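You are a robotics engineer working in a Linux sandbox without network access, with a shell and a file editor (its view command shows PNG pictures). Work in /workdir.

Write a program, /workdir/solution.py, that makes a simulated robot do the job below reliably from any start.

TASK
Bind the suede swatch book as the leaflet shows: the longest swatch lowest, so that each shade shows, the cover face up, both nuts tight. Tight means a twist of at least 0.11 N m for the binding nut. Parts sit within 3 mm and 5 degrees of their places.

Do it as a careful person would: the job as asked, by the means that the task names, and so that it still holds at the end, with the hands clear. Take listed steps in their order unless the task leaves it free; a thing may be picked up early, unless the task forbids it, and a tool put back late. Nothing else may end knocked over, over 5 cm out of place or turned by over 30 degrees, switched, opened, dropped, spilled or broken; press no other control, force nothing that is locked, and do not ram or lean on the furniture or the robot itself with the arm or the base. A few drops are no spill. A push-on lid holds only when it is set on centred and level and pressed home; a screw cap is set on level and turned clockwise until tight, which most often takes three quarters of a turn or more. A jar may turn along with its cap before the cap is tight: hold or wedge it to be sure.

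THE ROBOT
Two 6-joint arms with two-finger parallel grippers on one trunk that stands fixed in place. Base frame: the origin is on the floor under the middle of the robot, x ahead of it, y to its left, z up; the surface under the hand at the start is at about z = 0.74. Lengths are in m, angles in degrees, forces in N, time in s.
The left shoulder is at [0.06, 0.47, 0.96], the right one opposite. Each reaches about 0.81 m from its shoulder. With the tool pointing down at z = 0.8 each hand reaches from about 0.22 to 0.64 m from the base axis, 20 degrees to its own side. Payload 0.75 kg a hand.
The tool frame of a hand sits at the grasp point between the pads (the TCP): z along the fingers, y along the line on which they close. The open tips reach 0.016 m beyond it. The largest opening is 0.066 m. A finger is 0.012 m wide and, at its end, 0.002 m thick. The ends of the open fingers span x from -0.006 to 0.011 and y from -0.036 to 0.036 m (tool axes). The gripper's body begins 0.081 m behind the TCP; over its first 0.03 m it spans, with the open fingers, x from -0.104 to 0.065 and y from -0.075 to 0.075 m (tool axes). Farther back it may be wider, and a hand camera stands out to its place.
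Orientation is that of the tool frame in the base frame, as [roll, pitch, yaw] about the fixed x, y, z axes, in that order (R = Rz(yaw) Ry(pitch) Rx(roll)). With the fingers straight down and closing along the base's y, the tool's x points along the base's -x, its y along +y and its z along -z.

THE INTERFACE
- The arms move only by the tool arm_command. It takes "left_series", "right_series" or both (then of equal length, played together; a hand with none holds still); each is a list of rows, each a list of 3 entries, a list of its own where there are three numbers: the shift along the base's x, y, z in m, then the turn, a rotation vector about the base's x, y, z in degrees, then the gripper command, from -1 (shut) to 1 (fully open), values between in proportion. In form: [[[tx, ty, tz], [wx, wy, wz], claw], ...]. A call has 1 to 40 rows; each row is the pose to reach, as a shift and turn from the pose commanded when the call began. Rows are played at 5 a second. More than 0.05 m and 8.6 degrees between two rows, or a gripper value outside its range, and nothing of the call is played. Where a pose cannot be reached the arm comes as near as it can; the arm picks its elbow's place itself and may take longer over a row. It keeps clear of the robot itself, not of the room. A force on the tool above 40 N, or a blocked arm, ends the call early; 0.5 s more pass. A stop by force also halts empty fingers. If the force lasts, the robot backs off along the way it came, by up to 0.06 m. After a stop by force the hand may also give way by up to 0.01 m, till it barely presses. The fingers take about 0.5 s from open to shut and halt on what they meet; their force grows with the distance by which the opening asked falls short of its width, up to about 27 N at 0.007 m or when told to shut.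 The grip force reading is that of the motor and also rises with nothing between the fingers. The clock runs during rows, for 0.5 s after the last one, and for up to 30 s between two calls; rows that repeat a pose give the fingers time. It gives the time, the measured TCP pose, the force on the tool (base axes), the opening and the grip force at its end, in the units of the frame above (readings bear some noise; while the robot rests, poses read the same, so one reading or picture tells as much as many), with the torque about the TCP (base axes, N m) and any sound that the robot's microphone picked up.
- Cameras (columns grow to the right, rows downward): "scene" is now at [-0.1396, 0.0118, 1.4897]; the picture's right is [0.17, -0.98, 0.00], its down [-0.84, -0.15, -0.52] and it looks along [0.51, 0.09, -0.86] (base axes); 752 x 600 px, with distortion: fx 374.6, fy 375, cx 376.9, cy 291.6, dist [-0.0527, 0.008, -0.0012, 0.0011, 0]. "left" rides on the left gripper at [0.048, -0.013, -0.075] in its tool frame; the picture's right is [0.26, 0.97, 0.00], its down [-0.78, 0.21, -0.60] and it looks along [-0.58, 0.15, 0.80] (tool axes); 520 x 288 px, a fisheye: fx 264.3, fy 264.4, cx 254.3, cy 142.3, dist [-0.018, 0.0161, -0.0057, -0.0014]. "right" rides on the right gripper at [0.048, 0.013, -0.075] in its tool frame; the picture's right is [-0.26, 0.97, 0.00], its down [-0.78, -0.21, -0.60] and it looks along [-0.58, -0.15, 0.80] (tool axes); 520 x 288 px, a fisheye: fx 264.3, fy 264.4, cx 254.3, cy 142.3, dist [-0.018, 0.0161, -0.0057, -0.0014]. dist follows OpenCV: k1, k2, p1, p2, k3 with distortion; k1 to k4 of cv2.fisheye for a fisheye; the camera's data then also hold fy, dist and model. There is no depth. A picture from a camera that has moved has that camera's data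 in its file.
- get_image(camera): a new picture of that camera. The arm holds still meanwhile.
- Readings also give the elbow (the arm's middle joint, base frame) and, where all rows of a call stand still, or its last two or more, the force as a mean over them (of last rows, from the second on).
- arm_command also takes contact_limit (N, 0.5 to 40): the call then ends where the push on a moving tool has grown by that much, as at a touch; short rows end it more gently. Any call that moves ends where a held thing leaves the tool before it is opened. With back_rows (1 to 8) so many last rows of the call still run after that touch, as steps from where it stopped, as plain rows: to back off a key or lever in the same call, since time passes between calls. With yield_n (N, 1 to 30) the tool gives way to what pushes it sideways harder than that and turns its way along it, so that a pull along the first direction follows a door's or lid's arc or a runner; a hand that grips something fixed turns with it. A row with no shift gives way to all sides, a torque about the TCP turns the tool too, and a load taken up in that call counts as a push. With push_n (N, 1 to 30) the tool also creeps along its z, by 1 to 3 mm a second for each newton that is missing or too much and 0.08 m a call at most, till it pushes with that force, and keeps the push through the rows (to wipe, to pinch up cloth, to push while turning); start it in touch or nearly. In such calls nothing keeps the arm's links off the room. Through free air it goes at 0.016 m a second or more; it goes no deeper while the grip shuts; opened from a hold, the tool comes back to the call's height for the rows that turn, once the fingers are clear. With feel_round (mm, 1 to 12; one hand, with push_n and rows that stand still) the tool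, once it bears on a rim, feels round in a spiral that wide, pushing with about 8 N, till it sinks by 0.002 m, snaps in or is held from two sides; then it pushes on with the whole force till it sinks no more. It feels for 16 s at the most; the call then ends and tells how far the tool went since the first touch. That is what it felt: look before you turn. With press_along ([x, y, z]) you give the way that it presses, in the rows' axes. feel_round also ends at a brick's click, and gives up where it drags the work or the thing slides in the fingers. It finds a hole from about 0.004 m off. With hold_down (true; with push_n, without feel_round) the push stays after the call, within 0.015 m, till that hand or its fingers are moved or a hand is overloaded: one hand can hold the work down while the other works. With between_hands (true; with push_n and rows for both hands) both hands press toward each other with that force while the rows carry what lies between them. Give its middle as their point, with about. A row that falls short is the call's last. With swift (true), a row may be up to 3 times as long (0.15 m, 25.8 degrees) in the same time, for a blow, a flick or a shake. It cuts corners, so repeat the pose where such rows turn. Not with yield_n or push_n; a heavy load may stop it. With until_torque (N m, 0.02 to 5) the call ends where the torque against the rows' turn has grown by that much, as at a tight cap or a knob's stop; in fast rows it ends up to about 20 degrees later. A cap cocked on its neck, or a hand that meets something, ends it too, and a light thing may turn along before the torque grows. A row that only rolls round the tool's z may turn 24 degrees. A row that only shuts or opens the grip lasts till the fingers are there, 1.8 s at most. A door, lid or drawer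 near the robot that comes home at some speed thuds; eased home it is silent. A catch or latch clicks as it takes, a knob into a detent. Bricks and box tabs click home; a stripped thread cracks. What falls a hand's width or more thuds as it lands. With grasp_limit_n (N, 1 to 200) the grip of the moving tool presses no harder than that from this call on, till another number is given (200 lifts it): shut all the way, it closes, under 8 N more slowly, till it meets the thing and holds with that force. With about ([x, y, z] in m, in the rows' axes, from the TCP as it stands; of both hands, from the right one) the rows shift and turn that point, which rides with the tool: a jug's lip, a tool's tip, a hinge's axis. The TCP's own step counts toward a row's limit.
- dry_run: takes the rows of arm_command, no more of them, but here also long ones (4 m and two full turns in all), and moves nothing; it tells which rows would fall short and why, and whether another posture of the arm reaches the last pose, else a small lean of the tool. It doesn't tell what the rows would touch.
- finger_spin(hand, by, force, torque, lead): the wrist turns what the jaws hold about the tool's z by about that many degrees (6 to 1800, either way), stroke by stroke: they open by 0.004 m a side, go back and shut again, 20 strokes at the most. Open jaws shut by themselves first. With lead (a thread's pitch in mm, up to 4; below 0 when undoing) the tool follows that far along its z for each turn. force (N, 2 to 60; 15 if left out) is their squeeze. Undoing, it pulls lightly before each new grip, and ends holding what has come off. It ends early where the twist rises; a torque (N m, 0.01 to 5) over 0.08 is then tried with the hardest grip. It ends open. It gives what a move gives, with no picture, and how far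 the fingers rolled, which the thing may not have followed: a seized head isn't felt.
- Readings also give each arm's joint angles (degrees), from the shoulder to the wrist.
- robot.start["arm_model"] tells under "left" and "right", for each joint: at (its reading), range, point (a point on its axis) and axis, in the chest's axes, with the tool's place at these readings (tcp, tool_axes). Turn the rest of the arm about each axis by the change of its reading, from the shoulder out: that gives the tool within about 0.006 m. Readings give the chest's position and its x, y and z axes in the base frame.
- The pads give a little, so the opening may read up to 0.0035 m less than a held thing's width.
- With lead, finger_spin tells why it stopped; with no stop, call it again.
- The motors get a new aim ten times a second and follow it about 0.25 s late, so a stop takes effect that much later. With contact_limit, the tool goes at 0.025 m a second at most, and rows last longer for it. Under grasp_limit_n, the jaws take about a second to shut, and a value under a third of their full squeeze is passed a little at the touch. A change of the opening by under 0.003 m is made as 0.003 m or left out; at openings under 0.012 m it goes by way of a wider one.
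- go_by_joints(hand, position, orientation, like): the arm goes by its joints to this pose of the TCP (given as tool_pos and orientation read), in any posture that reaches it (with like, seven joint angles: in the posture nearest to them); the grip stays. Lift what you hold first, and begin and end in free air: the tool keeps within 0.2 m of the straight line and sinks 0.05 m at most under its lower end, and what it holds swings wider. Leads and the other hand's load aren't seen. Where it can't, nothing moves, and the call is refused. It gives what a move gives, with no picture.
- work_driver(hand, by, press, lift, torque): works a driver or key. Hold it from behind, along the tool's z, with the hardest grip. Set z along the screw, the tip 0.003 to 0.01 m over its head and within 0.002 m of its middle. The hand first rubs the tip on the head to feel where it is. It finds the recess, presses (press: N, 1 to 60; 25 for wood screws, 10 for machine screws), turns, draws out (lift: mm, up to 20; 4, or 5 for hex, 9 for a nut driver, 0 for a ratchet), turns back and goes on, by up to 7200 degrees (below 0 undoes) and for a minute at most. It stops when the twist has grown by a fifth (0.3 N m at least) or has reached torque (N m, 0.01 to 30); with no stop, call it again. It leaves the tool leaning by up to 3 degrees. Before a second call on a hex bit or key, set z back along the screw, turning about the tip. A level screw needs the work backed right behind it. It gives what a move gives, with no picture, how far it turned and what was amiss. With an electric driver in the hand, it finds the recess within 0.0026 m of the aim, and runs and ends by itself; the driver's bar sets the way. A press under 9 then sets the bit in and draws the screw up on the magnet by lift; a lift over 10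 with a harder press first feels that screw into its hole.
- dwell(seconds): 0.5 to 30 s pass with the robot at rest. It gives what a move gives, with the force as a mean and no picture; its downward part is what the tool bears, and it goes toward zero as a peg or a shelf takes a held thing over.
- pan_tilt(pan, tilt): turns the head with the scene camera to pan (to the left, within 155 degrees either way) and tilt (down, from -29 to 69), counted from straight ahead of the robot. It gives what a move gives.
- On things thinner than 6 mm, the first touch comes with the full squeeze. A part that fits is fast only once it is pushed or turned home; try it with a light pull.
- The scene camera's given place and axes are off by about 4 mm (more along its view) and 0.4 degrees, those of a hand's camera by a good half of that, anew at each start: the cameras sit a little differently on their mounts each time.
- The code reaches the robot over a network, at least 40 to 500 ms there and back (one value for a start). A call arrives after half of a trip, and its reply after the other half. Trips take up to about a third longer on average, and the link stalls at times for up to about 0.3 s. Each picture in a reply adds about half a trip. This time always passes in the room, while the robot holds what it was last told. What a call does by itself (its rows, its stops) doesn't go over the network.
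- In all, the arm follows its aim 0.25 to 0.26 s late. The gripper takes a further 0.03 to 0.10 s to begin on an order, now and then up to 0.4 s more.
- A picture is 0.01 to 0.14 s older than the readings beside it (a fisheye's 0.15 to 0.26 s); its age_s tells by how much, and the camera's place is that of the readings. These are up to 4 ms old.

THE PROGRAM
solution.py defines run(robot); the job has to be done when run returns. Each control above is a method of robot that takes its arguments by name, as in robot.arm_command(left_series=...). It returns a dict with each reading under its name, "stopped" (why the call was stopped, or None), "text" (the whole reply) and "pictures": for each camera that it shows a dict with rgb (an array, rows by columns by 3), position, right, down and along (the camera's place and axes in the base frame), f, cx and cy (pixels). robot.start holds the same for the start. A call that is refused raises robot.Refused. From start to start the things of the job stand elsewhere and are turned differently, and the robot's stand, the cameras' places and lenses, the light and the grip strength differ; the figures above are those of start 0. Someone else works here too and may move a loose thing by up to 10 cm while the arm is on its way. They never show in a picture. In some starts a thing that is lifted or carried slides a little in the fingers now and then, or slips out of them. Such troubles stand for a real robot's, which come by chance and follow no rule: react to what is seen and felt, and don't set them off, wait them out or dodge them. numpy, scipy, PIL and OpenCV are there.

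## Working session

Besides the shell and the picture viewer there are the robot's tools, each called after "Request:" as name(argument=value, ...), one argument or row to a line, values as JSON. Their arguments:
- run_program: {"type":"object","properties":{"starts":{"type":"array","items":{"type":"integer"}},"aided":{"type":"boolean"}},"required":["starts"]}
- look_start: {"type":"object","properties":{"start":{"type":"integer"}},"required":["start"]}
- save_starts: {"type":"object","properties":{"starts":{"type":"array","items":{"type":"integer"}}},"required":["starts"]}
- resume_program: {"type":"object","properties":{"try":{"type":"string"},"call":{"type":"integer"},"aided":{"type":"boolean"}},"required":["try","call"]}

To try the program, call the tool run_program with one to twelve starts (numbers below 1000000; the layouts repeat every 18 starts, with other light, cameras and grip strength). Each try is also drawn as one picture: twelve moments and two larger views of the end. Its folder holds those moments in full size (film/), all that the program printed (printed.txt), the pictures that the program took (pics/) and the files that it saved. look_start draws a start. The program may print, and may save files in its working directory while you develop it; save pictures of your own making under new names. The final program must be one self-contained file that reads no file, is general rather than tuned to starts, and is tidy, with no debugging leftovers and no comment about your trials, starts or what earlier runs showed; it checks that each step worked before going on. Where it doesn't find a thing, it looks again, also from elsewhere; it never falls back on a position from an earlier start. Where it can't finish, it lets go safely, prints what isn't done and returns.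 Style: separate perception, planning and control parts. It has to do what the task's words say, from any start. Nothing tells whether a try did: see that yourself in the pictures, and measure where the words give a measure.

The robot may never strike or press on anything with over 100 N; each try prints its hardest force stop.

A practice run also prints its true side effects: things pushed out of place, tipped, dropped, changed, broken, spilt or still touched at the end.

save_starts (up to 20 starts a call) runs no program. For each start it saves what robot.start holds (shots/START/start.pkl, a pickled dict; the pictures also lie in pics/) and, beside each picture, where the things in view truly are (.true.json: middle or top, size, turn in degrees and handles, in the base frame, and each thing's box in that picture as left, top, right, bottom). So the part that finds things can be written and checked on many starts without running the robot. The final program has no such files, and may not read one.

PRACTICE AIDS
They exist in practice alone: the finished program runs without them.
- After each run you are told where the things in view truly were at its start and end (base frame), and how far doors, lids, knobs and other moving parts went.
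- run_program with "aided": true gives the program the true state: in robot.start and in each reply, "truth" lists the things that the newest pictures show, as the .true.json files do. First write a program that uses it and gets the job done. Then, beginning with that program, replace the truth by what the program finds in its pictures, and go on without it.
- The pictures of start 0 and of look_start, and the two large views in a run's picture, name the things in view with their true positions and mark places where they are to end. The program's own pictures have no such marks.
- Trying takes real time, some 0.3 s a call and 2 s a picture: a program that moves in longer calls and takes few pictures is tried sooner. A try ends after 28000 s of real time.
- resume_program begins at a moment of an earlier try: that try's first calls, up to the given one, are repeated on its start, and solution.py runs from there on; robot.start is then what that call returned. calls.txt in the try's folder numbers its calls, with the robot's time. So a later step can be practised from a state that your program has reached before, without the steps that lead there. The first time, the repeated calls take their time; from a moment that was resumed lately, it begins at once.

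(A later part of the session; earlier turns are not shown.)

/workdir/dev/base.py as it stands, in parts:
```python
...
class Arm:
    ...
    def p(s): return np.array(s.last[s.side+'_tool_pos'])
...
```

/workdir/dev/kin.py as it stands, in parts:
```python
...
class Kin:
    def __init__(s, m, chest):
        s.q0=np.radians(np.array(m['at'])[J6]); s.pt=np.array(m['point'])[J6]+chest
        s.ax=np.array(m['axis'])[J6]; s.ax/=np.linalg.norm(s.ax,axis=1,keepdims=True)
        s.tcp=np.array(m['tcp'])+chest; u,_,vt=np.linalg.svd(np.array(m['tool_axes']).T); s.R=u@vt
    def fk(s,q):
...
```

```bash
mkdir -p /workdir/src; cd /workdir/src; cat > a_geometry.py <<'EOF'
import numpy as np
import cv2
from scipy.spatial.transform import Rotation

MAT_Z = 0.74                 # the mat's top in the world frame, which is tied to the mat's grid
GRID = 0.01                  # pitch of that grid; every fifth line is bold


# ======================================================================================
# Geometry
# ======================================================================================

def turn(vector):
    return cv2.Rodrigues(np.asarray(vector, float))[0]


def turn_of(matrix):
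    return Rotation.from_matrix(matrix).as_rotvec()


def about(axis, angle):
    """Rotation matrices about x, y or z (axis 0, 1 or 2), for one angle or an array of them."""
    angle = np.asarray(angle, float)
    i, j = (axis + 1) % 3, (axis + 2) % 3
    out = np.zeros(angle.shape + (3, 3))
    out[..., axis, axis] = 1
    out[..., i, i] = out[..., j, j] = np.cos(angle)
    out[..., j, i] = np.sin(angle)
    out[..., i, j] = -np.sin(angle)
    return out


def pose(rotation=np.eye(3), position=(0, 0, 0)):
    rotation, position = np.asarray(rotation, float), np.asarray(position, float)
    out = np.zeros(np.broadcast_shapes(rotation.shape[:-2], position.shape[:-1]) + (4, 4))
    out[..., :3, :3], out[..., :3, 3], out[..., 3, 3] = rotation, position, 1
    return out


def flat_pose(x, y, z, yaw):
    x, y, z, yaw = np.broadcast_arrays(x, y, z, yaw)
    return pose(about(2, yaw), np.stack([x, y, z], -1))


def shift(x=0.0, y=0.0, z=0.0):
    return pose(position=(x, y, z))


def inverse(frame):
    return np.linalg.inv(frame)


def apply(frame, points):
    return np.asarray(points, float) @ np.swapaxes(frame[..., :3, :3], -1, -2) + (
        frame[:3, 3] if frame.ndim == 2 else frame[..., None, :3, 3])


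def nudged(frame, step):
    """The frame shifted by step[:3] and turned about its origin by step[3:], in the outer axes."""
    return pose(turn(step[3:]) @ frame[:3, :3], frame[:3, 3] + step[:3])


def gap(target, frame):
    """The step that takes frame to target."""
    return np.concatenate([target[:3, 3] - frame[:3, 3], turn_of(target[:3, :3] @ frame[:3, :3].T)])


def yaw_of(frame):
    return np.arctan2(frame[..., 1, 0], frame[..., 0, 0])


def tilt_of(frame):
    return np.arccos(np.clip(abs(frame[2, 2]), 0, 1))


def wrap(angle):
    return (angle + np.pi) % (2 * np.pi) - np.pi


def orthonormal(matrix):
    u, _, vt = np.linalg.svd(np.asarray(matrix, float))
    return u @ vt


class Kinematics:
    """One arm: waist, shoulder, elbow and a ball wrist. Joint angles are in radians."""

    JOINTS = [0, 1, 3, 4, 5, 6]

    def __init__(self, model, chest):
        at = np.radians(model['at'])[self.JOINTS]
        points = np.array(model['point'])[self.JOINTS] + chest
        axes = np.array(model['axis'])[self.JOINTS]
        tool = orthonormal(np.array(model['tool_axes']).T)
        self.range = np.radians(model['range'])[self.JOINTS]
        self.shoulder = points[1]
        upper, fore = points[2] - points[1], points[4] - points[2]
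        self.upper, self.fore = np.linalg.norm(upper), np.linalg.norm(fore)
        self.hand = np.linalg.norm(np.array(model['tcp']) + chest - points[4])
        self.sign = np.array([np.sign(axes[0, 2]), 1, 1, np.sign(axes[3] @ fore), 1,
                              np.sign(axes[5] @ tool[:, 2])])
        ahead = np.cross(axes[1], [0, 0, 1])
        self.crook = np.arctan2(upper @ ahead, upper[2]) - at[1]
        self.flange = np.eye(3)
        self.flange = self.chain(at)[0][:3, :3].T @ tool

    def chain(self, joints):
        """The tool's pose, and each joint's axis and a point on it."""
        q = joints * self.sign
        waist = about(2, q[0])
        elbow = self.shoulder + waist @ about(1, q[1] + self.crook)[:, 2] * self.upper
        fore = waist @ about(1, q[1] + q[2])
        wrist = elbow + fore[:, 2] * self.fore
        rolled = fore @ about(2, q[3])
        hand = rolled @ about(1, q[4]) @ about(2, q[5])
        axes = np.array([waist[:, 2], waist[:, 1], waist[:, 1], fore[:, 2], rolled[:, 1], hand[:, 2]])
        points = np.array([self.shoulder, self.shoulder, elbow, wrist, wrist, wrist])
        return pose(hand @ self.flange, wrist + hand[:, 2] * self.hand), axes * self.sign[:, None], points

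    def forward(self, joints):
        return self.chain(joints)[0]

    def jacobian(self, joints, point):
        _, axes, points = self.chain(joints)
        return np.vstack([np.cross(axes, point - points).T, axes.T])

    def solve(self, tool):
        """Joint angles for tool poses, elbow up; out of reach, the arm comes out straight."""
        hand = tool[..., :3, :3] @ self.flange.T
        arm = tool[..., :3, 3] - hand[..., :, 2] * self.hand - self.shoulder
        waist = np.arctan2(arm[..., 1], arm[..., 0])
        radius = np.hypot(arm[..., 0], arm[..., 1])
        bend = np.arccos(np.clip((radius ** 2 + arm[..., 2] ** 2 - self.upper ** 2 - self.fore ** 2)
                                 / (2 * self.upper * self.fore), -1, 1))
        upper = np.arctan2(radius, arm[..., 2]) - np.arctan2(self.fore * np.sin(bend),
                                                             self.upper + self.fore * np.cos(bend))
        rest = np.swapaxes(about(2, waist) @ about(1, upper + bend), -1, -2) @ hand
        return self.sign * np.stack([waist, upper - self.crook, bend + self.crook,
                                     np.arctan2(rest[..., 1, 2], rest[..., 0, 2]),
                                     np.arccos(np.clip(rest[..., 2, 2], -1, 1)),
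                                     np.arctan2(rest[..., 2, 1], -rest[..., 2, 0])], -1)

    def margin(self, joints):
        """How far postures are from the joints' limits, a straight elbow and a straight wrist."""
        low = self.range[:, 0].copy()
        low[2], low[4] = self.crook + np.radians(6), np.radians(12)
        return np.minimum(joints - low, self.range[:, 1] - joints).min(-1)
EOF
cat > b_camera.py <<'EOF'


# ======================================================================================
# Perception: cameras, the mat's grid, and where the hands truly are
# ======================================================================================

class View:
    """A picture with its lens and its camera's pose (x right, y down, z along the view)."""

    def __init__(self, picture):
        self.rgb = picture['rgb']
        self.focal = np.array([picture['f'], picture.get('fy', picture['f'])])
        self.centre = np.array([picture['cx'], picture['cy']])
        self.dist = np.asarray(picture['dist'], float)
        self.fisheye = picture['model'] == 'fisheye'
        axes = orthonormal(np.stack([picture['right'], picture['down'], picture['along']], 1))
        self.pose = pose(axes, picture['position'])
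        self.smooth = cv2.GaussianBlur(self.rgb.astype(np.float32), (0, 0), 0.6)
        self.hidden = np.zeros(self.rgb.shape[:2], np.uint8)
        self.fixed = False

    def _bend(self, angle):
        k, s = self.dist, angle * angle
        return angle * (1 + s * (k[0] + s * (k[1] + s * (k[2] + s * k[3]))))

    def _distort(self, flat):
        k, x, y = self.dist, flat[..., 0], flat[..., 1]
        s = np.minimum(x * x + y * y, 3.0)
        g = 1 + s * (k[0] + s * (k[1] + s * k[4]))
        return np.stack([x * g + 2 * k[2] * x * y + k[3] * (s + 2 * x * x),
                         y * g + k[2] * (s + 2 * y * y) + 2 * k[3] * x * y], -1)

    def image_of(self, local):
        """Pixels of points that are given in the camera's frame."""
        if self.fisheye:
            radius = np.hypot(local[..., 0], local[..., 1]) + 1e-12
            angle = np.minimum(np.arctan2(radius, local[..., 2]), 1.45)
            flat = local[..., :2] * (self._bend(angle) / radius)[..., None]
        else:
            flat = self._distort(local[..., :2] / np.maximum(local[..., 2:], 1e-3))
        return flat * self.focal + self.centre

    def pixels(self, points):
        return self.image_of((np.asarray(points, float) - self.pose[:3, 3]) @ self.pose[:3, :3])

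    def rays(self, pixels):
        """Unit directions of pixels in the camera's frame."""
        seen = (np.asarray(pixels, float) - self.centre) / self.focal
        if self.fisheye:
            bent = np.hypot(seen[..., 0], seen[..., 1]) + 1e-12
            angle = bent.copy()
            for _ in range(6):
                angle += bent - self._bend(angle)
            return np.concatenate([seen * (np.sin(angle) / bent)[..., None], np.cos(angle)[..., None]], -1)
        flat = seen.copy()
        for _ in range(10):
            flat += seen - self._distort(flat)
        rays = np.concatenate([flat, np.ones(flat.shape[:-1] + (1,))], -1)
        return rays / np.linalg.norm(rays, axis=-1, keepdims=True)

    def on_level(self, pixels, z):
        rays = self.rays(pixels) @ self.pose[:3, :3].T
        return self.pose[:3, 3] + rays * ((z - self.pose[2, 3]) / np.minimum(rays[..., 2:], -1e-3))

    def sample(self, pixels, image=None):
        image = self.smooth if image is None else image
        where = np.asarray(pixels, np.float32).reshape(-1, 2)
        count = len(where)
        where = np.concatenate([where, np.zeros((-count % 256 + 256, 2), np.float32)]).reshape(-1, 256, 2)
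        values = cv2.remap(image, where, None, cv2.INTER_LINEAR, borderMode=cv2.BORDER_REPLICATE)
        return values.reshape((-1,) + image.shape[2:])[:count].reshape(np.shape(pixels)[:-1] + image.shape[2:])

    def shows(self, pixels, border=2):
        """Which pixels lie in the picture and clear of what is known to be in the way."""
        height, width = self.hidden.shape
        u, v = pixels[..., 0], pixels[..., 1]
        inside = (u > border) & (u < width - 1 - border) & (v > border) & (v < height - 1 - border)
        return inside & (self.sample(pixels, self.hidden) == 0)


def grid_lines(rgb):
    """Points on thin dark lines over a pale ground: their pixels, directions and strengths."""
    level = np.log(cv2.GaussianBlur(rgb.astype(np.float32).mean(2), (0, 0), 0.9) + 4)
    gx, gy = (cv2.Sobel(level, cv2.CV_32F, a, 1 - a, ksize=1) / 2 for a in (1, 0))
    xx, yy = (cv2.Sobel(level, cv2.CV_32F, a, 2 - a, ksize=1) for a in (2, 0))
    xy = cv2.Sobel(level, cv2.CV_32F, 1, 1, ksize=3) / 4
    root = np.hypot((xx - yy) / 2, xy)
    across, along = (xx + yy) / 2 + root, (xx + yy) / 2 - root
    angle = 0.5 * np.arctan2(2 * xy, xx - yy)
    nx, ny = np.cos(angle), np.sin(angle)
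    offset = -(gx * nx + gy * ny) / np.maximum(across, 1e-6)
    soft = cv2.GaussianBlur(rgb, (0, 0), 1.2).astype(np.float32)
    box = np.ones((7, 7), np.uint8)
    darkest, palest = cv2.erode(level, box), cv2.dilate(level, box)
    colour = cv2.dilate((soft.max(2) - soft.min(2)) / (soft.max(2) + 1), box)
    line = ((across > 0.006) & (np.abs(along) < 0.4 * across) & (np.abs(offset * nx) < 0.55)
            & (np.abs(offset * ny) < 0.55) & (palest - darkest < 0.42) & (darkest > np.log(52)) & (colour < 0.3))
    line[:3] = line[-3:] = line[:, :3] = line[:, -3:] = False
    v, u = np.nonzero(line)
    cos2, sin2 = (cv2.GaussianBlur((np.maximum(across, 0) * f(2 * angle)).astype(np.float32), (0, 0), 1.0)[v, u]
                  for f in (np.cos, np.sin))
    normal = 0.5 * np.arctan2(sin2, cos2)
    return (np.stack([u + (offset * nx)[v, u], v + (offset * ny)[v, u]], 1),
            np.stack([np.sin(normal), -np.cos(normal)], 1), across[v, u])


def grid_fix(view, loose):
    """The camera's pose from the mat's grid, up to whole squares, starting from view.pose.

    The fit begins on a few squares and spreads as far as its own certainty allows. It returns
    the pose, its covariance and, per axis, the strength of each of five neighbouring lines.
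    """
    start = view.pose
    pixels, heading, strength = grid_lines(view.rgb)
    rays = view.rays(pixels)
    steep = -(rays @ start[:3, :3].T)[:, 2]
    keep = (steep > 0.4) & (steep ** 2 * view.focal[0] * GRID / (start[2, 3] - MAT_Z) > 5.5)
    pixels, heading, strength, rays = pixels[keep], heading[keep], strength[keep], rays[keep]
    if len(pixels) < 200:
        return None
    every = np.arange(len(pixels))
    flat = view.on_level(pixels, MAT_Z)[:, :2]
    run = np.abs(view.on_level(pixels + 0.5 * heading, MAT_Z)[:, :2] - flat)
    axis = np.argmin(run, 1)
    trust = (run.min(1) < 0.5 * run.max(1)) * np.minimum(strength / 0.025, 1)
    wave = trust * np.exp(2j * np.pi * flat[every, axis] / GRID)
    seeds = flat[::max(1, len(flat) // 150)]
    near = np.linalg.norm(seeds[:, None] - flat[None], axis=2) < 1.5 * GRID
    phases = np.stack([near @ (wave * (axis == a)) for a in (0, 1)], 1)
    merit = np.abs(phases).min(1)
    prior = np.diag(1 / np.array([0.05, 0.05] + ([0.008] + [0.06] * 3 if loose else [0.002] + [0.012] * 3)) ** 2)
    best, best_share = None, 0.35
    for _ in range(4):
        seed = np.argmax(merit)
        if merit[seed] < 8 or best_share > 0.7:
            break
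        merit[np.linalg.norm(seeds - seeds[seed], axis=1) < 2.5 * GRID] = 0
        camera = shift(*(-np.angle(phases[seed]) / (2 * np.pi) * GRID)) @ start
        used, spread = near[seed], np.full(len(pixels), GRID / 7)
        for step in range(14):
            way = rays @ camera[:3, :3].T
            down, height = np.maximum(-way[:, 2:], 0.1), camera[2, 3] - MAT_Z
            slope = way[every, axis] / down[:, 0]
            place = camera[axis, 3] + height * slope
            miss = place - np.round(place / GRID) * GRID
            lever = np.eye(3)[axis] + np.eye(3)[2] * slope[:, None]
            scale = view.focal[0] / np.linalg.norm(height * lever / down, axis=1)
            jacobian = np.concatenate([lever, np.cross(way, height * lever / down)], 1)
            if step >= 2:
                spread = 3 * np.sqrt(((jacobian @ cover) * jacobian).sum(1))
                used = used | (spread < GRID / 7)
            weight = used * trust / (1 + (miss * scale / (0.5 + spread * scale)) ** 2) ** 2
            weighted = jacobian * (weight * (scale / 0.4) ** 2)[:, None]
            cover = np.linalg.inv(weighted.T @ jacobian + prior)
            camera = nudged(camera, -cover @ (weighted.T @ miss + prior @ gap(camera, start)))
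        agree = (weight > 0) & (np.abs(miss * scale) < 0.6)
        share = agree.sum() / max(1, (trust > 0).sum())
        if share > best_share and min((agree & (axis == a)).sum() for a in (0, 1)) > 80:
            number = np.round(place / GRID).astype(int) % 5
            groups = [[strength[agree & (axis == a) & (number == n)] for n in range(5)] for a in (0, 1)]
            bold = np.array([[np.median(g) if len(g) > 8 else 0 for g in row] for row in groups])
            best, best_share = (camera, cover, bold), share
    return best


class Calibration:
    """What lies between one arm's readings and the truth, learnt from fixes on the grid.

    Its values: six joint offsets, the camera's shift and turn on its mount, and the shift
    and yaw of the robot in the world frame.
    """

    SPREAD = np.array([0.02, 0.02, 0.03, 0.06, 0.06, 0.1] + [0.0025] * 3 + [0.006] * 3 + [0.02] * 3 + [0.03])
    NOISE = np.array([0.0006] * 3 + [0.002] * 3)

    def __init__(self, kinematics, mount):
        self.kinematics, self.read_mount = kinematics, mount
        self.mean, self.spread = np.zeros(16), self.SPREAD.copy()
        self.values = np.zeros(16)
        self.fixes = []
        self.local = np.eye(4)

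    @property
    def mount(self):
        return nudged(self.read_mount, self.values[6:12])

    @property
    def stand(self):
        return flat_pose(*self.values[12:])

    def _camera(self, joints):
        return self.stand @ self.kinematics.forward(joints + self.values[:6]) @ self.mount

    def tool(self, joints):
        return self.local @ self.stand @ self.kinematics.forward(joints + self.values[:6])

    def camera(self, joints):
        return self.local @ self._camera(joints)

    def joints(self, tool):
        """The readings at which the tool truly has the given poses."""
        joints = self.kinematics.solve(inverse(self.local @ self.stand) @ tool) - self.values[:6]
        return wrap(joints)

    def add(self, joints, camera, cover):
        information = np.linalg.inv(cover + np.diag(self.NOISE ** 2))
        self.fixes = [fix for fix in self.fixes if np.abs(fix[0] - joints).max() > 0.06][-40:]
        self.fixes.append((joints, camera, information))
        for _ in range(3 if len(self.fixes) < 6 else 1):
            normal = np.diag(1 / self.spread ** 2)
            pull = (self.mean - self.values) / self.spread ** 2
            stand, mount = self.stand, self.mount
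            for at, seen, weight in self.fixes:
                tool = self.kinematics.forward(at + self.values[:6])
                model = stand @ tool @ mount
                jacobian = np.zeros((6, 16))
                jacobian[:, :6] = np.kron(np.eye(2), stand[:3, :3]) @ self.kinematics.jacobian(
                    at + self.values[:6], (tool @ mount)[:3, 3])
                jacobian[:, 6:12] = np.kron(np.eye(2), (stand @ tool)[:3, :3])
                jacobian[:3, 12:15] = np.eye(3)
                jacobian[:, 15] = *np.cross([0, 0, 1], model[:3, 3] - stand[:3, 3]), 0, 0, 1
                miss = gap(seen, model)
                weight = weight / (1 + miss @ weight @ miss / 100)
                normal += jacobian.T @ weight @ jacobian
                pull += jacobian.T @ weight @ miss
            self.values = self.values + np.linalg.solve(normal, pull)
        model = self._camera(joints)
        noise = np.diag(self.NOISE ** 2)
        self.local = nudged(model, noise @ information @ gap(camera, model)) @ inverse(model)
EOF
cat > /workdir/dev/t5.py <<'EOF'
exec(open('/workdir/src/a_geometry.py').read()); exec(open('/workdir/src/b_camera.py').read())
import pickle
np.set_printoptions(precision=2,suppress=True,linewidth=200,sign=' ',floatmode='fixed')
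for s in (3,7):
  log=pickle.load(open(f'../runs/004_start{s}/log.pkl','rb')); st=log[0][1]
  for side in ('left','right'):
    K=Kinematics(st['arm_model'][side],np.array(st['chest position']))
    q0=np.radians(st['arm_model'][side]['at'])[K.JOINTS]
    mount=inverse(K.forward(q0))@View(st['pictures'][side]).pose
    print(K.upper,K.fore,K.hand,np.degrees(K.crook),K.sign,np.degrees(turn_of(K.flange)),mount[:3,3]*1000, np.degrees(K.solve(K.forward(q0))-q0))
    C=Calibration(K,mount); n=0
    for e in log:
        if e[0]=='pic' and e[1]==side and e[2]=='pose':
            v=View(e[3]); q=K.solve(v.pose@inverse(mount)); v.pose=C.camera(q)
            cam,cov,bold=grid_fix(v,n<3); n+=1
            g=gap(cam,v.pose)
            if n<7 or n>16: print('  ',np.abs(np.degrees(q)-np.array(e[4][side+'_joint angles'])[K.JOINTS]).max().round(2),g[:3]*1000,np.degrees(g[3:]),bold.argmax(1))
            C.add(q,cam,cov)
    print(np.degrees(C.values[:6]),C.values[6:9]*1000,C.values[12:15]*1000)
EOF
cd ../dev; python3 t5.py
```

```text
0.30589542330672415 0.2999736821789538 0.1997499937421776 11.2299002781479 [-1.00  1.00  1.00 -1.00  1.00 -1.00] [-0.00 -0.04 -0.04] [ 47.14 -13.23 -74.81] [ 0.00  0.00 -0.00 -0.00  0.00  0.00]
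   0.1 [ 2.10  3.29 -0.31] [-0.17  0.26 -2.38] [ 2  2]
   0.1 [ 0.48 -0.13  0.36] [ 0.06  0.14  0.10] [ 2  2]
   0.12 [-0.03  0.11 -0.04] [ 0.11  0.05  0.01] [ 2  2]
   0.05 [-0.32 -0.26 -0.33] [-0.09 -0.12 -0.07] [ 2  2]
   0.48 [ 0.91 -0.04  1.87] [ 0.26 -0.03 -0.08] [ 2  2]
   1.49 [-0.44 -0.01 -0.65] [-0.14 -0.02 -0.01] [ 2  2]
   0.14 [-0.04  0.09 -0.32] [-0.10 -0.04 -0.22] [ 2  2]
   0.15 [ 0.38  0.39 -0.25] [ 0.10  0.05  0.24] [ 2  2]
   0.1 [-0.15  0.06  0.39] [ 0.03  0.01 -0.01] [ 2  2]
[-0.12 -0.12  0.05  0.43  0.38 -2.68] [-0.59 -0.44 -0.19] [ 3.09  0.20 -1.69]
0.30588587741182166 0.30005362853996614 0.19973464897208007 11.224625291555915 [ 1.00  1.00  1.00  1.00  1.00  1.00] [ 0.01 -0.05  0.04] [ 48.56  12.73 -74.55] [ 0.00  0.00 -0.00  0.00  0.00 -0.00]
   0.07 [-18.86   8.95   5.10] [-0.89 -2.28 -4.79] [ 0  2]
   0.1 [-1.25  0.69 -1.11] [ 0.08 -0.17  0.19] [ 0  2]
   0.14 [ 1.55  0.45  0.54] [-0.13  0.12 -0.05] [ 0  2]
   0.72 [-0.83 -1.39 -0.39] [ 0.11 -0.29 -0.05] [ 0  2]
   0.05 [-1.01 -1.41  0.17] [ 0.20  0.18  0.05] [ 0  2]
   0.13 [ 0.39  1.21 -0.21] [-0.11  0.27  0.03] [ 0  2]
   3.58 [ 0.29 -1.97  0.67] [ 0.42  0.01 -0.04] [ 0  2]
   3.63 [-0.16  0.48  0.03] [-0.13  0.04  0.01] [ 0  2]
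   0.15 [ 0.16  0.51 -0.91] [-0.22  0.05  0.17] [ 0  2]
[ 0.58  0.76 -0.48 -2.29 -0.51  4.92] [ 0.13  0.89 -5.64] [-20.69   1.07   5.74]
0.30587474560675976 0.300039280761703 0.19974668958458358 11.216276735047938 [-1.00  1.00  1.00 -1.00  1.00 -1.00] [ 0.00 -0.05 -0.04] [ 47.39 -12.14 -74.99] [ 0.00  0.00 -0.00 -0.00  0.00  0.00]
   0.04 [  6.30  23.46   4.56] [-4.48  0.69 -5.50] [ 3  4]
   0.06 [-0.15 -0.32  0.10] [-0.08  0.16  0.03] [ 3  4]
   0.05 [ 0.15  0.27  0.64] [ 0.21 -0.04 -0.06] [ 3  4]
   0.08 [ 0.06  1.43 -1.37] [-0.26 -0.20  0.12] [ 3  4]
   0.09 [ 2.26 -0.82  0.85] [ 0.41  0.34 -0.09] [ 3  4]
   0.26 [ 0.79 -0.34 -0.64] [-0.03 -0.15  0.08] [ 3  4]
   0.17 [ 0.03 -0.68 -0.62] [-0.01 -0.06  0.12] [ 3  4]
   0.05 [-0.18  0.67  0.36] [-0.01  0.03 -0.01] [ 3  4]
   0.02 [ 0.30 -0.91 -0.48] [ 0.05  0.10  0.08] [ 3  4]
[-0.54  0.38 -0.70  4.18 -1.97 -8.25] [ 0.75 -2.61 -1.31] [  8.76  23.68   0.89]
0.3058679617089701 0.2999011837255732 0.1997549749067593 11.235210749586757 [ 1.00  1.00  1.00  1.00  1.00  1.00] [-0.00 -0.05  0.04] [ 47.80  12.53 -75.02] [ 0.00  0.00  0.00 -0.00 -0.00  0.00]
   0.81 [15.85  9.91 -1.50] [-0.10  1.24 -6.16] [ 3  3]
   0.6 [ 0.70  0.43  3.65] [ 0.35  0.06 -0.03] [ 3  3]
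   3.16 [ 0.16 -0.21 -2.01] [-0.17  0.04 -0.06] [ 3  3]
   3.16 [ 0.06 -0.09 -0.44] [-0.01  0.05  0.02] [ 3  3]
   3.16 [ 0.99  0.13  0.95] [-0.23  0.24 -0.53] [ 3  3]
   0.06 [-0.42  0.76  0.38] [ 0.35  0.26  0.35] [ 3  3]
   1.36 [-0.03 -0.06  0.17] [ 0.06 -0.05  0.12] [ 3  3]
   0.96 [-0.34 -0.10 -0.08] [-0.03  0.06 -0.19] [ 3  3]
   0.07 [ 0.80  1.68 -0.42] [-0.09  0.09 -0.12] [ 3  3]
[-0.43  0.88 -1.01  1.45  1.09  6.15] [ 0.31 -0.94  1.76] [ 15.08   7.68   4.93]
```

```bash
cat > /workdir/dev/t6.py <<'EOF'
exec(open('/workdir/src/a_geometry.py').read()); exec(open('/workdir/src/b_camera.py').read())
import pickle
np.set_printoptions(precision=2,suppress=True,linewidth=200,sign=' ',floatmode='fixed')
rp=lambda r,s: pose(Rotation.from_euler('xyz',r[s+'_orientation'],degrees=True).as_matrix(),r[s+'_tool_pos'])
for s in (1,3,7):
  log=pickle.load(open(f'../runs/004_start{s}/log.pkl','rb')); st=log[0][1]
  for side in ('left','right'):
    K=Kinematics(st['arm_model'][side],np.array(st['chest position']))
    M=[inverse(rp(e[4],side))@View(e[3]).pose for e in log if e[0]=='pic' and e[1]==side]
    P=np.array([m[:3,3] for m in M])*1000; W=np.degrees([turn_of(m[:3,:3]) for m in M])
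    m0=inverse(rp(st,side))@View(st['pictures'][side]).pose
    E=np.array([gap(rp(e[4],side),K.forward(np.radians(e[4][side+'_joint angles'])[K.JOINTS])) for e in log if e[0]=='cmd'and e[1]==side])
    print(s,side,P.mean(0),P.std(0),W.mean(0),W.std(0),'start',m0[:3,3]*1000,'| fk',E[:,:3].mean(0)*1000,E[:,:3].std(0)*1000,np.degrees(E[:,3:].mean(0)))
for s in range(0,18,2):
  st=pickle.load(open(f'../shots/{s}/start.pkl','rb'))
  for side in ('left',):
    m0=inverse(rp(st,side))@View(st['pictures'][side]).pose; p=st['pictures'][side]
    print(s,m0[:3,3]*1000,np.degrees(turn_of(m0[:3,:3])),p['f'],p['cx'],p['cy'],p['dist'],st['pictures']['scene']['f'],(np.array(st['arm_model'][side]['point'][1])+st['chest position'])*1000)
EOF
cd /workdir/dev; python3 t6.py
```

```text
1 left [ 47.77 -13.09 -74.97] [ 0.32  0.25  0.24] [-31.18 -23.97  72.48] [ 0.05  0.05  0.05] start [ 48.03 -13.03 -74.92] | fk [-0.06  0.12  0.12] [ 0.29  0.24  0.34] [ 0.00  0.00  0.00]
1 right [ 47.76  12.76 -75.11] [ 0.16  0.20  0.36] [-25.70 -33.33 100.85] [ 0.07  0.04  0.04] start [ 47.50  12.84 -75.16] | fk [-0.06  0.10  0.09] [ 0.31  0.21  0.33] [-0.01 -0.00  0.00]
3 left [ 47.38 -12.85 -74.92] [ 0.22  0.28  0.28] [-31.21 -23.99  72.45] [ 0.05  0.05  0.04] start [ 47.26 -12.92 -74.87] | fk [-0.03 -0.11 -0.05] [ 0.27  0.27  0.33] [-0.01 -0.01  0.00]
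3 right [ 48.37  12.75 -74.68] [ 0.16  0.19  0.51] [-25.73 -33.37 100.83] [ 0.06  0.08  0.07] start [ 48.56  12.71 -74.60] | fk [-0.06 -0.19 -0.12] [ 0.32  0.25  0.38] [ 0.00 -0.00 -0.01]
7 left [ 47.46 -12.21 -74.93] [ 0.26  0.32  0.12] [-31.15 -23.98  72.41] [ 0.02  0.04  0.03] start [ 47.43 -11.80 -75.04] | fk [-0.06 -0.04  0.04] [ 0.24  0.24  0.31] [-0.00 -0.00 -0.00]
7 right [ 47.67  12.54 -75.08] [ 0.18  0.16  0.14] [-25.67 -33.38 100.78] [ 0.04  0.03  0.04] start [ 47.70  12.53 -75.00] | fk [-0.01  0.11  0.08] [ 0.28  0.27  0.34] [-0.01 -0.01  0.02]
0 [ 48.07 -12.93 -75.08] [-31.15 -23.98  72.33] 264.3 254.3 142.3 [-0.02  0.02 -0.01 -0.00] 374.6 [  60.00  470.00  960.10]
2 [ 47.89 -12.51 -74.53] [-31.14 -23.99  72.58] 264.3 254.3 142.3 [-0.02  0.02 -0.01 -0.00] 336.5 [  60.00  470.10  959.90]
4 [ 48.09 -12.34 -74.95] [-31.17 -23.96  72.46] 264.3 254.3 142.3 [-0.02  0.02 -0.01 -0.00] 376.3 [  60.10  470.10  960.20]
6 [ 47.65 -13.00 -75.29] [-31.12 -23.91  72.44] 264.3 254.3 142.3 [-0.02  0.02 -0.01 -0.00] 331.9 [  60.00  470.10  959.90]
8 [ 47.78 -12.36 -74.74] [-31.06 -24.15  72.54] 264.3 254.3 142.3 [-0.02  0.02 -0.01 -0.00] 384.8 [  60.20  470.10  959.70]
10 [ 48.36 -12.14 -75.03] [-31.25 -23.99  72.39] 264.3 254.3 142.3 [-0.02  0.02 -0.01 -0.00] 319.9 [  59.90  470.10  959.80]
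12 [ 47.55 -12.77 -74.82] [-31.12 -24.07  72.46] 264.3 254.3 142.3 [-0.02  0.02 -0.01 -0.00] 397.6 [  59.80  469.80  960.30]
14 [ 47.78 -12.30 -74.83] [-31.20 -24.01  72.47] 264.3 254.3 142.3 [-0.02  0.02 -0.01 -0.00] 349.8 [  60.00  470.00  959.80]
16 [ 47.85 -12.07 -74.71] [-31.06 -23.97  72.38] 264.3 254.3 142.3 [-0.02  0.02 -0.01 -0.00] 390.3 [  60.10  470.00  960.00]
```

```bash
cd /workdir; cat src/a_geometry.py src/b_camera.py > solution.py; cat >> solution.py <<'EOF'
import pickle
LOG=[]
rp=lambda r,s: pose(Rotation.from_euler('xyz',r[s+'_orientation'],degrees=True).as_matrix(),r[s+'_tool_pos'])
DOWN=np.diag([-1.,1,-1])
class A:
    def __init__(s,robot,side):
        s.robot,s.side=robot,side; st=robot.start; s.K=Kinematics(st['arm_model'][side],np.array(st['chest position'])); s.g=1.
    def jump(s,p):
        s.last=s.robot.go_by_joints(hand=s.side,position=list(p),orientation=[180,0,180]); s.qc=s.K.solve(pose(DOWN,p)); LOG.append(('jump',s.side,s.qc,s.last))
    def go(s,q,tag='',hold=1,rate=1.):
        n=int(max(1,np.ceil(np.abs(q-s.qc).max()/np.radians(3*rate)))); T0=s.K.forward(s.qc)
        rows=[]
        for i in range(n):
            g=gap(s.K.forward(s.qc+(q-s.qc)*(i+1)/n),T0); rows.append([g[:3].tolist(),np.degrees(g[3:]).tolist(),s.g])
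        s.last=s.robot.arm_command(**{s.side+'_series':rows+[rows[-1]]*hold}); s.qc=q
        if s.last['stopped']: print(s.last['stopped'])
        s.last.pop('truth',None); LOG.append((tag,s.side,q,s.last))
    def dwell(s,t):
        s.last=s.robot.dwell(seconds=t); LOG.append(('dwell',s.side,s.qc,s.last))
def run(robot):
    LOG.append(('start',robot.start))
    L,R=A(robot,'left'),A(robot,'right')
    R.jump([0.3,-0.35,1.0])
    L.jump([0.33,0.3,1.0])
    for a,sg in ((L,1),(R,-1)):
        for p,lean in (([0.36,0.15*sg,0.86],0),([0.38,0.03*sg,0.86],25),([0.35,0.35*sg,0.86],-25)):
            a.go(a.K.solve(pose(about(0,np.radians(-lean*sg))@DOWN,p)),'move'); a.dwell(1); a.dwell(3)
            for j in range(6):
                for d in (2.5,-2.5) if lean else (2.5,-2.5,2.5,-.3,-.3,-.3,-.3,-.3,-.3,-.7):
                    a.go(a.qc+np.radians(d)*np.eye(6)[j]*(-1 if j in (1,2) else 1),'j%d'%j)
        a.go(a.K.solve(pose(DOWN,[0.3,0.35*sg,1.0])),'move')
    pickle.dump(LOG,open('log.pkl','wb'))
EOF
```

```text
(no output)
```

Request:
run_program(
  starts=[3,7],
)

```text
start 3: the program ran to its end; ended at 240 s after 190 calls; force stops 0; side effects: none; picture: runs/005_start3/film.png
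truly, at the start (base frame, m): back board middle [0.382, 0.05, 0.763], turned -90.0 degrees; brown swatch middle [0.477, -0.129, 0.758], turned -85.0 degrees; red swatch middle [0.393, 0.288, 0.758], turned -92.0 degrees; orange swatch middle [0.327, -0.143, 0.758], turned -85.0 degrees; beige swatch middle [0.543, 0.284, 0.758], turned -92.0 degrees; green swatch middle [0.318, 0.29, 0.758], turned -92.0 degrees; blue swatch middle [0.552, -0.122, 0.758], turned -85.0 degrees; grey swatch middle [0.468, 0.286, 0.758], turned -92.0 degrees; front cover middle [0.402, -0.136, 0.758], turned -85.0 degrees; binding plate middle [0.52, 0.091, 0.757], turned -103.0 degrees; binding nut middle [0.396, 0.402, 0.746], turned 162.0 degrees; binding nut middle [0.29, 0.12, 0.746], turned -153.0 degrees; swatch rack middle [0.44, -0.133, 0.748], turned -85.0 degrees; swatch rack middle [0.43, 0.287, 0.748], turned -92.0 degrees; plate rest middle [0.52, 0.091, 0.747], turned -103.0 degrees; swatch book leaflet middle [0.672, 0.062, 0.885], turned -91.0 degrees
truly, at the end (base frame, m): back board middle [0.382, 0.05, 0.763], turned -90.0 degrees; brown swatch middle [0.477, -0.129, 0.758], turned -85.0 degrees; red swatch middle [0.393, 0.288, 0.758], turned -92.0 degrees; orange swatch middle [0.327, -0.143, 0.758], turned -85.0 degrees; beige swatch middle [0.543, 0.284, 0.758], turned -92.0 degrees; green swatch middle [0.318, 0.29, 0.758], turned -92.0 degrees; blue swatch middle [0.552, -0.122, 0.758], turned -85.0 degrees; grey swatch middle [0.468, 0.286, 0.758], turned -92.0 degrees; front cover middle [0.402, -0.136, 0.758], turned -85.0 degrees; binding plate middle [0.52, 0.091, 0.757], turned -103.0 degrees; binding nut middle [0.396, 0.402, 0.746], turned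 162.0 degrees; binding nut middle [0.29, 0.12, 0.746], turned -153.0 degrees; swatch rack middle [0.43, 0.287, 0.748], turned -92.0 degrees; brass letter middle [0.392, 0.502, 0.763], turned -90.0 degrees; knurled nut middle [0.448, 0.502, 0.754], turned 90.0 degrees; brass type middle [0.392, 0.554, 0.763], turned -90.0 degrees

start 7: the program ran to its end; ended at 219 s after 190 calls; force stops 0; side effects: none; picture: runs/005_start7/film.png
truly, at the start (base frame, m): back board middle [0.418, 0.112, 0.763], turned -50.0 degrees; brown swatch middle [0.452, -0.14, 0.758], turned -90.0 degrees; red swatch middle [0.403, 0.37, 0.758], turned -93.0 degrees; orange swatch middle [0.302, -0.142, 0.758], turned -90.0 degrees; beige swatch middle [0.553, 0.363, 0.758], turned -93.0 degrees; green swatch middle [0.328, 0.373, 0.758], turned -93.0 degrees; blue swatch middle [0.527, -0.14, 0.758], turned -90.0 degrees; grey swatch middle [0.478, 0.366, 0.758], turned -93.0 degrees; front cover middle [0.377, -0.141, 0.758], turned -90.0 degrees; binding plate middle [0.53, 0.12, 0.757], turned -90.0 degrees; binding nut middle [0.58, 0.15, 0.746], turned -22.0 degrees; binding nut middle [0.309, 0.186, 0.746], turned 36.0 degrees; swatch rack middle [0.414, -0.141, 0.748], turned -90.0 degrees; plate rest middle [0.53, 0.12, 0.747], turned -90.0 degrees; swatch rack middle [0.44, 0.368, 0.748], turned -93.0 degrees; swatch book leaflet middle [0.679, 0.12, 0.885], turned -90.0 degrees
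truly, at the end (base frame, m): back board middle [0.418, 0.112, 0.763], turned -50.0 degrees; brown swatch middle [0.452, -0.14, 0.758], turned -90.0 degrees; red swatch middle [0.403, 0.37, 0.758], turned -93.0 degrees; orange swatch middle [0.302, -0.142, 0.758], turned -90.0 degrees; beige swatch middle [0.553, 0.363, 0.758], turned -93.0 degrees; green swatch middle [0.328, 0.373, 0.758], turned -93.0 degrees; blue swatch middle [0.527, -0.14, 0.758], turned -90.0 degrees; grey swatch middle [0.478, 0.366, 0.758], turned -93.0 degrees; front cover middle [0.377, -0.141, 0.758], turned -90.0 degrees; binding plate middle [0.53, 0.12, 0.757], turned -90.0 degrees; binding nut middle [0.58, 0.15, 0.746], turned -22.0 degrees; binding nut middle [0.309, 0.186, 0.746], turned 36.0 degrees; swatch rack middle [0.44, 0.368, 0.748], turned -93.0 degrees; brass letter middle [0.392, 0.552, 0.763], turned -90.0 degrees; swatch rack middle [0.414, -0.141, 0.748], turned -90.0 degrees; knurled nut middle [0.448, 0.552, 0.754], turned 90.0 degrees
```

```bash
cat > /workdir/dev/lib.py <<'EOF'
import glob,pickle,sys,json
for f in sorted(glob.glob('/workdir/src/[a-y]_*.py')): exec(compile(open(f).read(),f,'exec'))
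np.set_printoptions(precision=2,suppress=True,linewidth=220,sign=' ',floatmode='fixed')
rp=lambda r,s: pose(Rotation.from_euler('xyz',r[s+'_orientation'],degrees=True).as_matrix(),r[s+'_tool_pos'])
EOF
cat > /workdir/dev/t7.py <<'EOF'
from lib import *
for s in (3,7):
  log=pickle.load(open(f'../runs/005_start{s}/log.pkl','rb')); st=log[0][1]
  for side in ('left','right'):
    K=Kinematics(st['arm_model'][side],np.array(st['chest position']))
    print(s,side); line=''; pt=None
    for tag,sd,qc,r in log[1:]:
        if sd!=side: continue
        q=np.radians(r[side+'_joint angles'])[K.JOINTS]; J=K.jacobian(q,K.forward(q)[:3,3]); W=np.array([1e4]*3+[1400]*3)
        q=q+np.linalg.solve((J.T*W**2)@J+np.eye(6)*1400**2,(J.T*W**2)@gap(rp(r,side),K.forward(q)))
        lag=np.degrees(qc-q)
        if tag in('jump','move','dwell'):
            if line: print(line); line=''
            if s==3 and side=='left' or tag!='dwell': print(' ',tag,np.degrees(qc).round(),lag)
        else:
            j=int(tag[1])
            if tag!=pt: line+=(' \n' if len(line.split('\n')[-1])>120 else '')+' |'+tag
            line+=' %.2f'%lag[j]
        pt=tag
EOF
cd /workdir/dev; python3 t7.py; python3 -c "
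import pickle
l=pickle.load(open('../runs/005_start3/log.pkl','rb')); print(l[1][3]['text'][:300])"
```

```text
3 left
  jump [ 32.00  -6.00 109.00   0.00  77.00  32.00] [-0.29 -1.37  0.28 -0.00 -0.41 -0.16]
  move [ 47.00  24.00  95.00   0.00  60.00  47.00] [ 0.35 -0.38 -0.76  0.05 -0.34  0.52]
  dwell [ 47.00  24.00  95.00   0.00  60.00  47.00] [ 0.35 -0.46 -0.66  0.05 -0.35  0.52]
  dwell [ 47.00  24.00  95.00   0.00  60.00  47.00] [ 0.31 -0.52 -0.55  0.03 -0.29  0.50]
 |j0 0.42 -0.08 0.49 0.17 -0.13 -0.13 -0.13 -0.13 -0.27 -0.13 |j1 -1.93 -0.44 -2.15 -1.87 -1.54 -1.23 -0.88 -0.60 -0.36 -0.21 
 |j2 -0.40 0.33 -0.99 -0.68 -0.38 -0.30 -0.08 0.20 -0.07 0.16 |j3 0.33 -0.21 0.21 -0.09 0.02 -0.28 0.06 -0.26 -0.17 -0.49 
 |j4 -0.04 -0.47 -0.13 -0.21 -0.43 -0.52 -0.34 -0.67 -0.52 -0.23 |j5 0.39 -0.50 0.38 0.08 -0.23 -0.32 -0.42 -0.62 -0.22 -0.28
  move [ 48.00  33.00  85.00  23.00  46.00  34.00] [ 0.20 -0.54 -0.78  0.48 -0.25 -0.56]
  dwell [ 48.00  33.00  85.00  23.00  46.00  34.00] [ 0.18 -0.55 -0.73  0.48 -0.22 -0.56]
  dwell [ 48.00  33.00  85.00  23.00  46.00  34.00] [ 0.15 -0.54 -0.71  0.48 -0.18 -0.58]
 |j0 0.02 0.03 |j1 -1.80 -0.40 |j2 -0.78 -0.28 |j3 0.52 -0.41 |j4 0.08 -0.54 |j5 0.32 -0.57
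  move [ 35.00  14.00 117.00 -22.00  66.00  47.00] [-0.13 -1.42  0.51 -0.54 -0.17  0.76]
  dwell [ 35.00  14.00 117.00 -22.00  66.00  47.00] [-0.10 -1.35  0.44 -0.53 -0.18  0.77]
  dwell [ 35.00  14.00 117.00 -22.00  66.00  47.00] [-0.11 -1.33  0.41 -0.53 -0.16  0.76]
 |j0 0.31 -0.31 |j1 -1.76 -0.42 |j2 -0.56 -0.34 |j3 -0.01 -0.27 |j4 0.22 -0.21 |j5 0.38 -0.43
  move [ 27.00 -16.00 118.00   0.00  77.00  27.00] [-0.58 -1.41 -0.03  0.11  0.28 -0.38]
3 right
  jump [ 27.00 -16.00 118.00   0.00  77.00  26.00] [-0.36 -1.07  0.08  0.07 -0.22 -0.29]
  move [ 47.00  24.00  95.00   0.00  60.00  47.00] [ 0.28 -0.38 -0.82  0.02 -0.24  0.28]
 |j0 0.18 -0.47 0.03 -0.28 -0.44 -0.43 -0.51 -0.36 -0.45 -0.28 |j1 -1.94 -0.47 -2.01 -1.64 -1.33 -1.02 -0.73 -0.60 -0.30 -0.24 
 |j2 -0.53 -0.44 -0.80 -0.34 -0.05 -0.14 -0.03 -0.36 -0.37 -0.03 |j3 0.26 -0.05 0.11 -0.16 -0.05 -0.35 0.03 -0.26 -0.08 -0.04 
 |j4 0.14 -0.26 0.05 -0.36 -0.33 0.08 -0.23 -0.53 -0.20 -0.47 |j5 0.18 -0.37 0.18 -0.13 -0.42 -0.73 -0.33 -0.53 -0.32 -0.42
  move [ 48.00  33.00  85.00  23.00  46.00  34.00] [ 0.39 -0.75 -0.24  0.57 -0.54 -0.39]
 |j0 0.01 -0.25 |j1 -2.44 -0.53 |j2 -0.59 -0.12 |j3 0.36 -0.29 |j4 0.14 -0.49 |j5 0.48 -0.51
  move [ 35.00  14.00 117.00 -22.00  66.00  47.00] [-0.44 -1.36  0.33 -0.44 -0.27  0.04]
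 |j0 -0.03 -0.40 |j1 -1.35 -0.32 |j2 -0.40 0.01 |j3 0.10 -0.39 |j4 0.02 -0.41 |j5 0.44 -0.39
  move [ 27.00 -16.00 118.00   0.00  77.00  26.00] [-0.44 -1.22  0.18  0.10 -0.13 -0.03]
7 left
  jump [ 32.00  -6.00 109.00   0.00  78.00  32.00] [-0.37 -1.05 -0.10  0.02 -0.08 -0.36]
  move [ 47.00  24.00  95.00   0.00  60.00  47.00] [ 0.24 -0.37 -0.99  0.03 -0.01  0.16]
 |j0 0.08 -0.13 0.04 -0.26 -0.25 -0.44 -0.33 -0.39 -0.37 -0.33 |j1 -1.81 -0.29 -1.92 -1.61 -1.29 -0.98 -0.67 -0.51 -0.24 -0.32 
 |j2 -0.85 0.03 -0.69 -0.37 -0.26 -0.10 -0.26 -0.31 -0.30 0.02 |j3 0.15 -0.36 -0.16 0.02 -0.27 0.27 -0.03 0.14 -0.19 -0.16 
 |j4 0.15 -0.37 0.28 -0.23 -0.32 -0.43 -0.15 -0.45 -0.63 -0.43 |j5 -0.01 -0.26 0.49 0.09 -0.25 0.05 -0.25 -0.34 -0.51 -0.62
  move [ 48.00  33.00  85.00  23.00  46.00  34.00] [ 0.15 -0.51 -0.70  0.68 -0.41 -0.86]
 |j0 0.00 -0.10 |j1 -1.99 -0.54 |j2 -0.80 -0.19 |j3 0.47 -0.00 |j4 0.17 -0.55 |j5 0.04 -0.26
  move [ 35.00  14.00 117.00 -22.00  66.00  47.00] [-0.38 -1.33  0.34 -0.41 -0.22  0.42]
 |j0 0.30 -0.33 |j1 -1.35 -0.24 |j2 -0.55 0.16 |j3 -0.11 -0.48 |j4 0.04 -0.39 |j5 0.43 -0.36
  move [ 27.00 -16.00 118.00   0.00  78.00  27.00] [-0.78 -0.88 -0.21  0.36 -0.01 -0.52]
7 right
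  jump [ 27.00 -16.00 118.00   0.00  78.00  27.00] [-0.36 -0.92  0.00  0.10 -0.01 -0.18]
  move [ 47.00  24.00  95.00   0.00  60.00  47.00] [ 0.33 -0.37 -1.23  0.04  0.01  0.30]
 |j0 0.20 -0.26 0.19 -0.11 -0.36 -0.42 -0.38 -0.36 -0.46 -0.18 |j1 -1.72 -0.36 -1.78 -1.45 -1.14 -0.85 -0.59 -0.44 -0.46 -0.42 
 |j2 -0.90 0.04 -0.82 -0.49 -0.22 -0.20 -0.14 -0.14 -0.25 0.20 |j3 0.06 -0.05 0.11 -0.18 -0.17 -0.16 -0.09 -0.13 -0.09 -0.07 
 |j4 -0.41 -0.37 -0.09 -0.12 -0.29 -0.48 -0.76 -0.09 -0.39 -0.32 |j5 0.20 -0.61 0.18 -0.12 -0.17 -0.47 -0.71 -0.19 -0.23 -0.28
  move [ 48.00  33.00  85.00  23.00  46.00  34.00] [ 0.28 -0.58 -0.62  0.40 -0.32 -0.35]
 |j0 -0.08 -0.21 |j1 -2.22 -0.43 |j2 -0.84 0.11 |j3 0.52 -0.11 |j4 -0.01 -0.33 |j5 0.10 -0.19
  move [ 35.00  14.00 117.00 -22.00  66.00  47.00] [-0.22 -1.18  0.05 -0.42  0.10  0.35]
 |j0 0.33 -0.39 |j1 -1.42 -0.03 |j2 -0.76 0.26 |j3 0.06 -0.20 |j4 0.24 -0.47 |j5 0.65 -0.37
  move [ 27.00 -16.00 118.00   0.00  78.00  27.00] [-0.44 -0.79  0.02  0.22  0.10 -0.19]
time: 1.5
left_tool_pos: [0.3721, 0.1898, 1.011]
left_orientation: [179.1, -1.0, 179.8]
left_wrist_force: [-0.9, 0.8, 0.2]
left_wrist_torque: [-0.02, -0.11, 0.01]
left_grip_width: 0.066
left_finger_force: 0.1
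left_joint angles: [41.9, 12.9, 0.0, 82.5, 0.0, 85.9, 41.6]
left_elbow: [0.1529, 0.386, 1.2
```

```bash
cd /workdir; python3 - <<'EOF'
s=open('solution.py').read()
s=s[:s.index('def run(robot)')]+'''
def path(s,qs,tag):
    T0=s.K.forward(s.qc); rows=[]
    for q in qs:
        g=gap(s.K.forward(q),T0); rows.append([g[:3].tolist(),np.degrees(g[3:]).tolist(),s.g])
    s.last=s.robot.arm_command(**{s.side+'_series':rows}); s.qc=qs[-1]; LOG.append((tag,s.side,s.qc,s.last))
def run(robot):
    LOG.append(('start',robot.start))
    L,R=A(robot,'left'),A(robot,'right')
    R.jump([0.3,-0.35,1.0])
    L.jump([0.33,0.3,1.0])
    a=L; T=pose(about(0,np.radians(25))@DOWN,[0.38,0.15,0.85]); q0=a.K.solve(T); up=a.K.solve(shift(z=0.02)@T)
    a.go(up,'x'); a.go(q0,'x')
    for i in range(10): path(a,[q0],'null')
    for i in range(6): path(a,[q0]*6,'null6')
    for i in range(4): a.dwell(1)
    lin=lambda p,q,n:[p+(q-p)*(i+1)/n for i in range(n)]
    for i in range(8): path(a,lin(q0,up,2)+[up]+lin(up,q0,2)+[q0],'fast')
    for i in range(8): path(a,lin(q0,up,2)+[up]+lin(up,q0,12)+[q0],'slow')
    w=np.radians([.5,1.1,.7,.4,.4,.5])
    for i in range(8): path(a,[q0+w*(-1)**(k//2)*(1.6-1.3*(k//2)/9) for k in range(20)]+[q0],'dither')
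    off=np.radians([1.5,-2.5,-2,1,-1,1.5])
    for i in range(8): path(a,lin(q0,q0+off,2)+[q0+off]+lin(q0+off,q0,3)+[q0],'allfast')
    for i in range(8): path(a,lin(q0,q0+off,2)+[q0+off]+lin(q0+off,q0,14)+[q0],'allslow')
    a.go(up,'x'); 
    for i in range(24): path(a,[a.K.solve(shift(z=0.02-0.0015*(i+1))@T)],'steps')
    pickle.dump(LOG,open('log.pkl','wb'))
'''
open('solution.py','w').write(s)
EOF
cat > dev/t8.py <<'EOF'
from lib import *
log=pickle.load(open(sys.argv[1],'rb')); st=log[0][1]; side='left'
K=Kinematics(st['arm_model'][side],np.array(st['chest position'])); G={}
for tag,sd,qc,r in log[3:]:
    q=np.radians(r[side+'_joint angles'])[K.JOINTS]; J=K.jacobian(q,K.forward(q)[:3,3]); W=np.array([1e4]*3+[1400]*3)
    q=q+np.linalg.solve((J.T*W**2)@J+np.eye(6)*1400**2,(J.T*W**2)@gap(rp(r,side),K.forward(q)))
    G.setdefault(tag,[]).append(np.r_[np.degrees(qc-q),gap(rp(r,side),K.forward(qc))[:3]*1000])
for t,v in G.items():
    v=np.array(v); print(t,v.mean(0),v.std(0))
    if t in sys.argv[2:]: print(v)
EOF
```

```text
(no output)
```

Request:
run_program(
  starts=[3],
)

```text
start 3: the program ran to its end; ended at 192 s after 89 calls; force stops 0; side effects: none; picture: runs/006_start3/film.png
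truly, at the start (base frame, m): back board middle [0.382, 0.05, 0.763], turned -90.0 degrees; brown swatch middle [0.477, -0.129, 0.758], turned -85.0 degrees; red swatch middle [0.393, 0.288, 0.758], turned -92.0 degrees; orange swatch middle [0.327, -0.143, 0.758], turned -85.0 degrees; beige swatch middle [0.543, 0.284, 0.758], turned -92.0 degrees; green swatch middle [0.318, 0.29, 0.758], turned -92.0 degrees; blue swatch middle [0.552, -0.122, 0.758], turned -85.0 degrees; grey swatch middle [0.468, 0.286, 0.758], turned -92.0 degrees; front cover middle [0.402, -0.136, 0.758], turned -85.0 degrees; binding plate middle [0.52, 0.091, 0.757], turned -103.0 degrees; binding nut middle [0.396, 0.402, 0.746], turned 162.0 degrees; binding nut middle [0.29, 0.12, 0.746], turned -153.0 degrees; swatch rack middle [0.44, -0.133, 0.748], turned -85.0 degrees; swatch rack middle [0.43, 0.287, 0.748], turned -92.0 degrees; plate rest middle [0.52, 0.091, 0.747], turned -103.0 degrees; swatch book leaflet middle [0.672, 0.062, 0.885], turned -91.0 degrees
truly, at the end (base frame, m): back board middle [0.382, 0.05, 0.763], turned -90.0 degrees; brown swatch middle [0.477, -0.129, 0.758], turned -85.0 degrees; red swatch middle [0.393, 0.288, 0.758], turned -92.0 degrees; orange swatch middle [0.327, -0.143, 0.758], turned -85.0 degrees; beige swatch middle [0.543, 0.284, 0.758], turned -92.0 degrees; green swatch middle [0.318, 0.29, 0.758], turned -92.0 degrees; blue swatch middle [0.552, -0.122, 0.758], turned -85.0 degrees; grey swatch middle [0.468, 0.286, 0.758], turned -92.0 degrees; front cover middle [0.402, -0.136, 0.758], turned -85.0 degrees; binding plate middle [0.52, 0.091, 0.757], turned -103.0 degrees; binding nut middle [0.396, 0.402, 0.746], turned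 162.0 degrees; binding nut middle [0.29, 0.12, 0.746], turned -153.0 degrees; swatch rack middle [0.43, 0.287, 0.748], turned -92.0 degrees; plate rest middle [0.52, 0.091, 0.747], turned -103.0 degrees; swatch book leaflet middle [0.672, 0.062, 0.885], turned -91.0 degrees; swatch rack middle [0.44, -0.133, 0.748], turned -85.0 degrees
```

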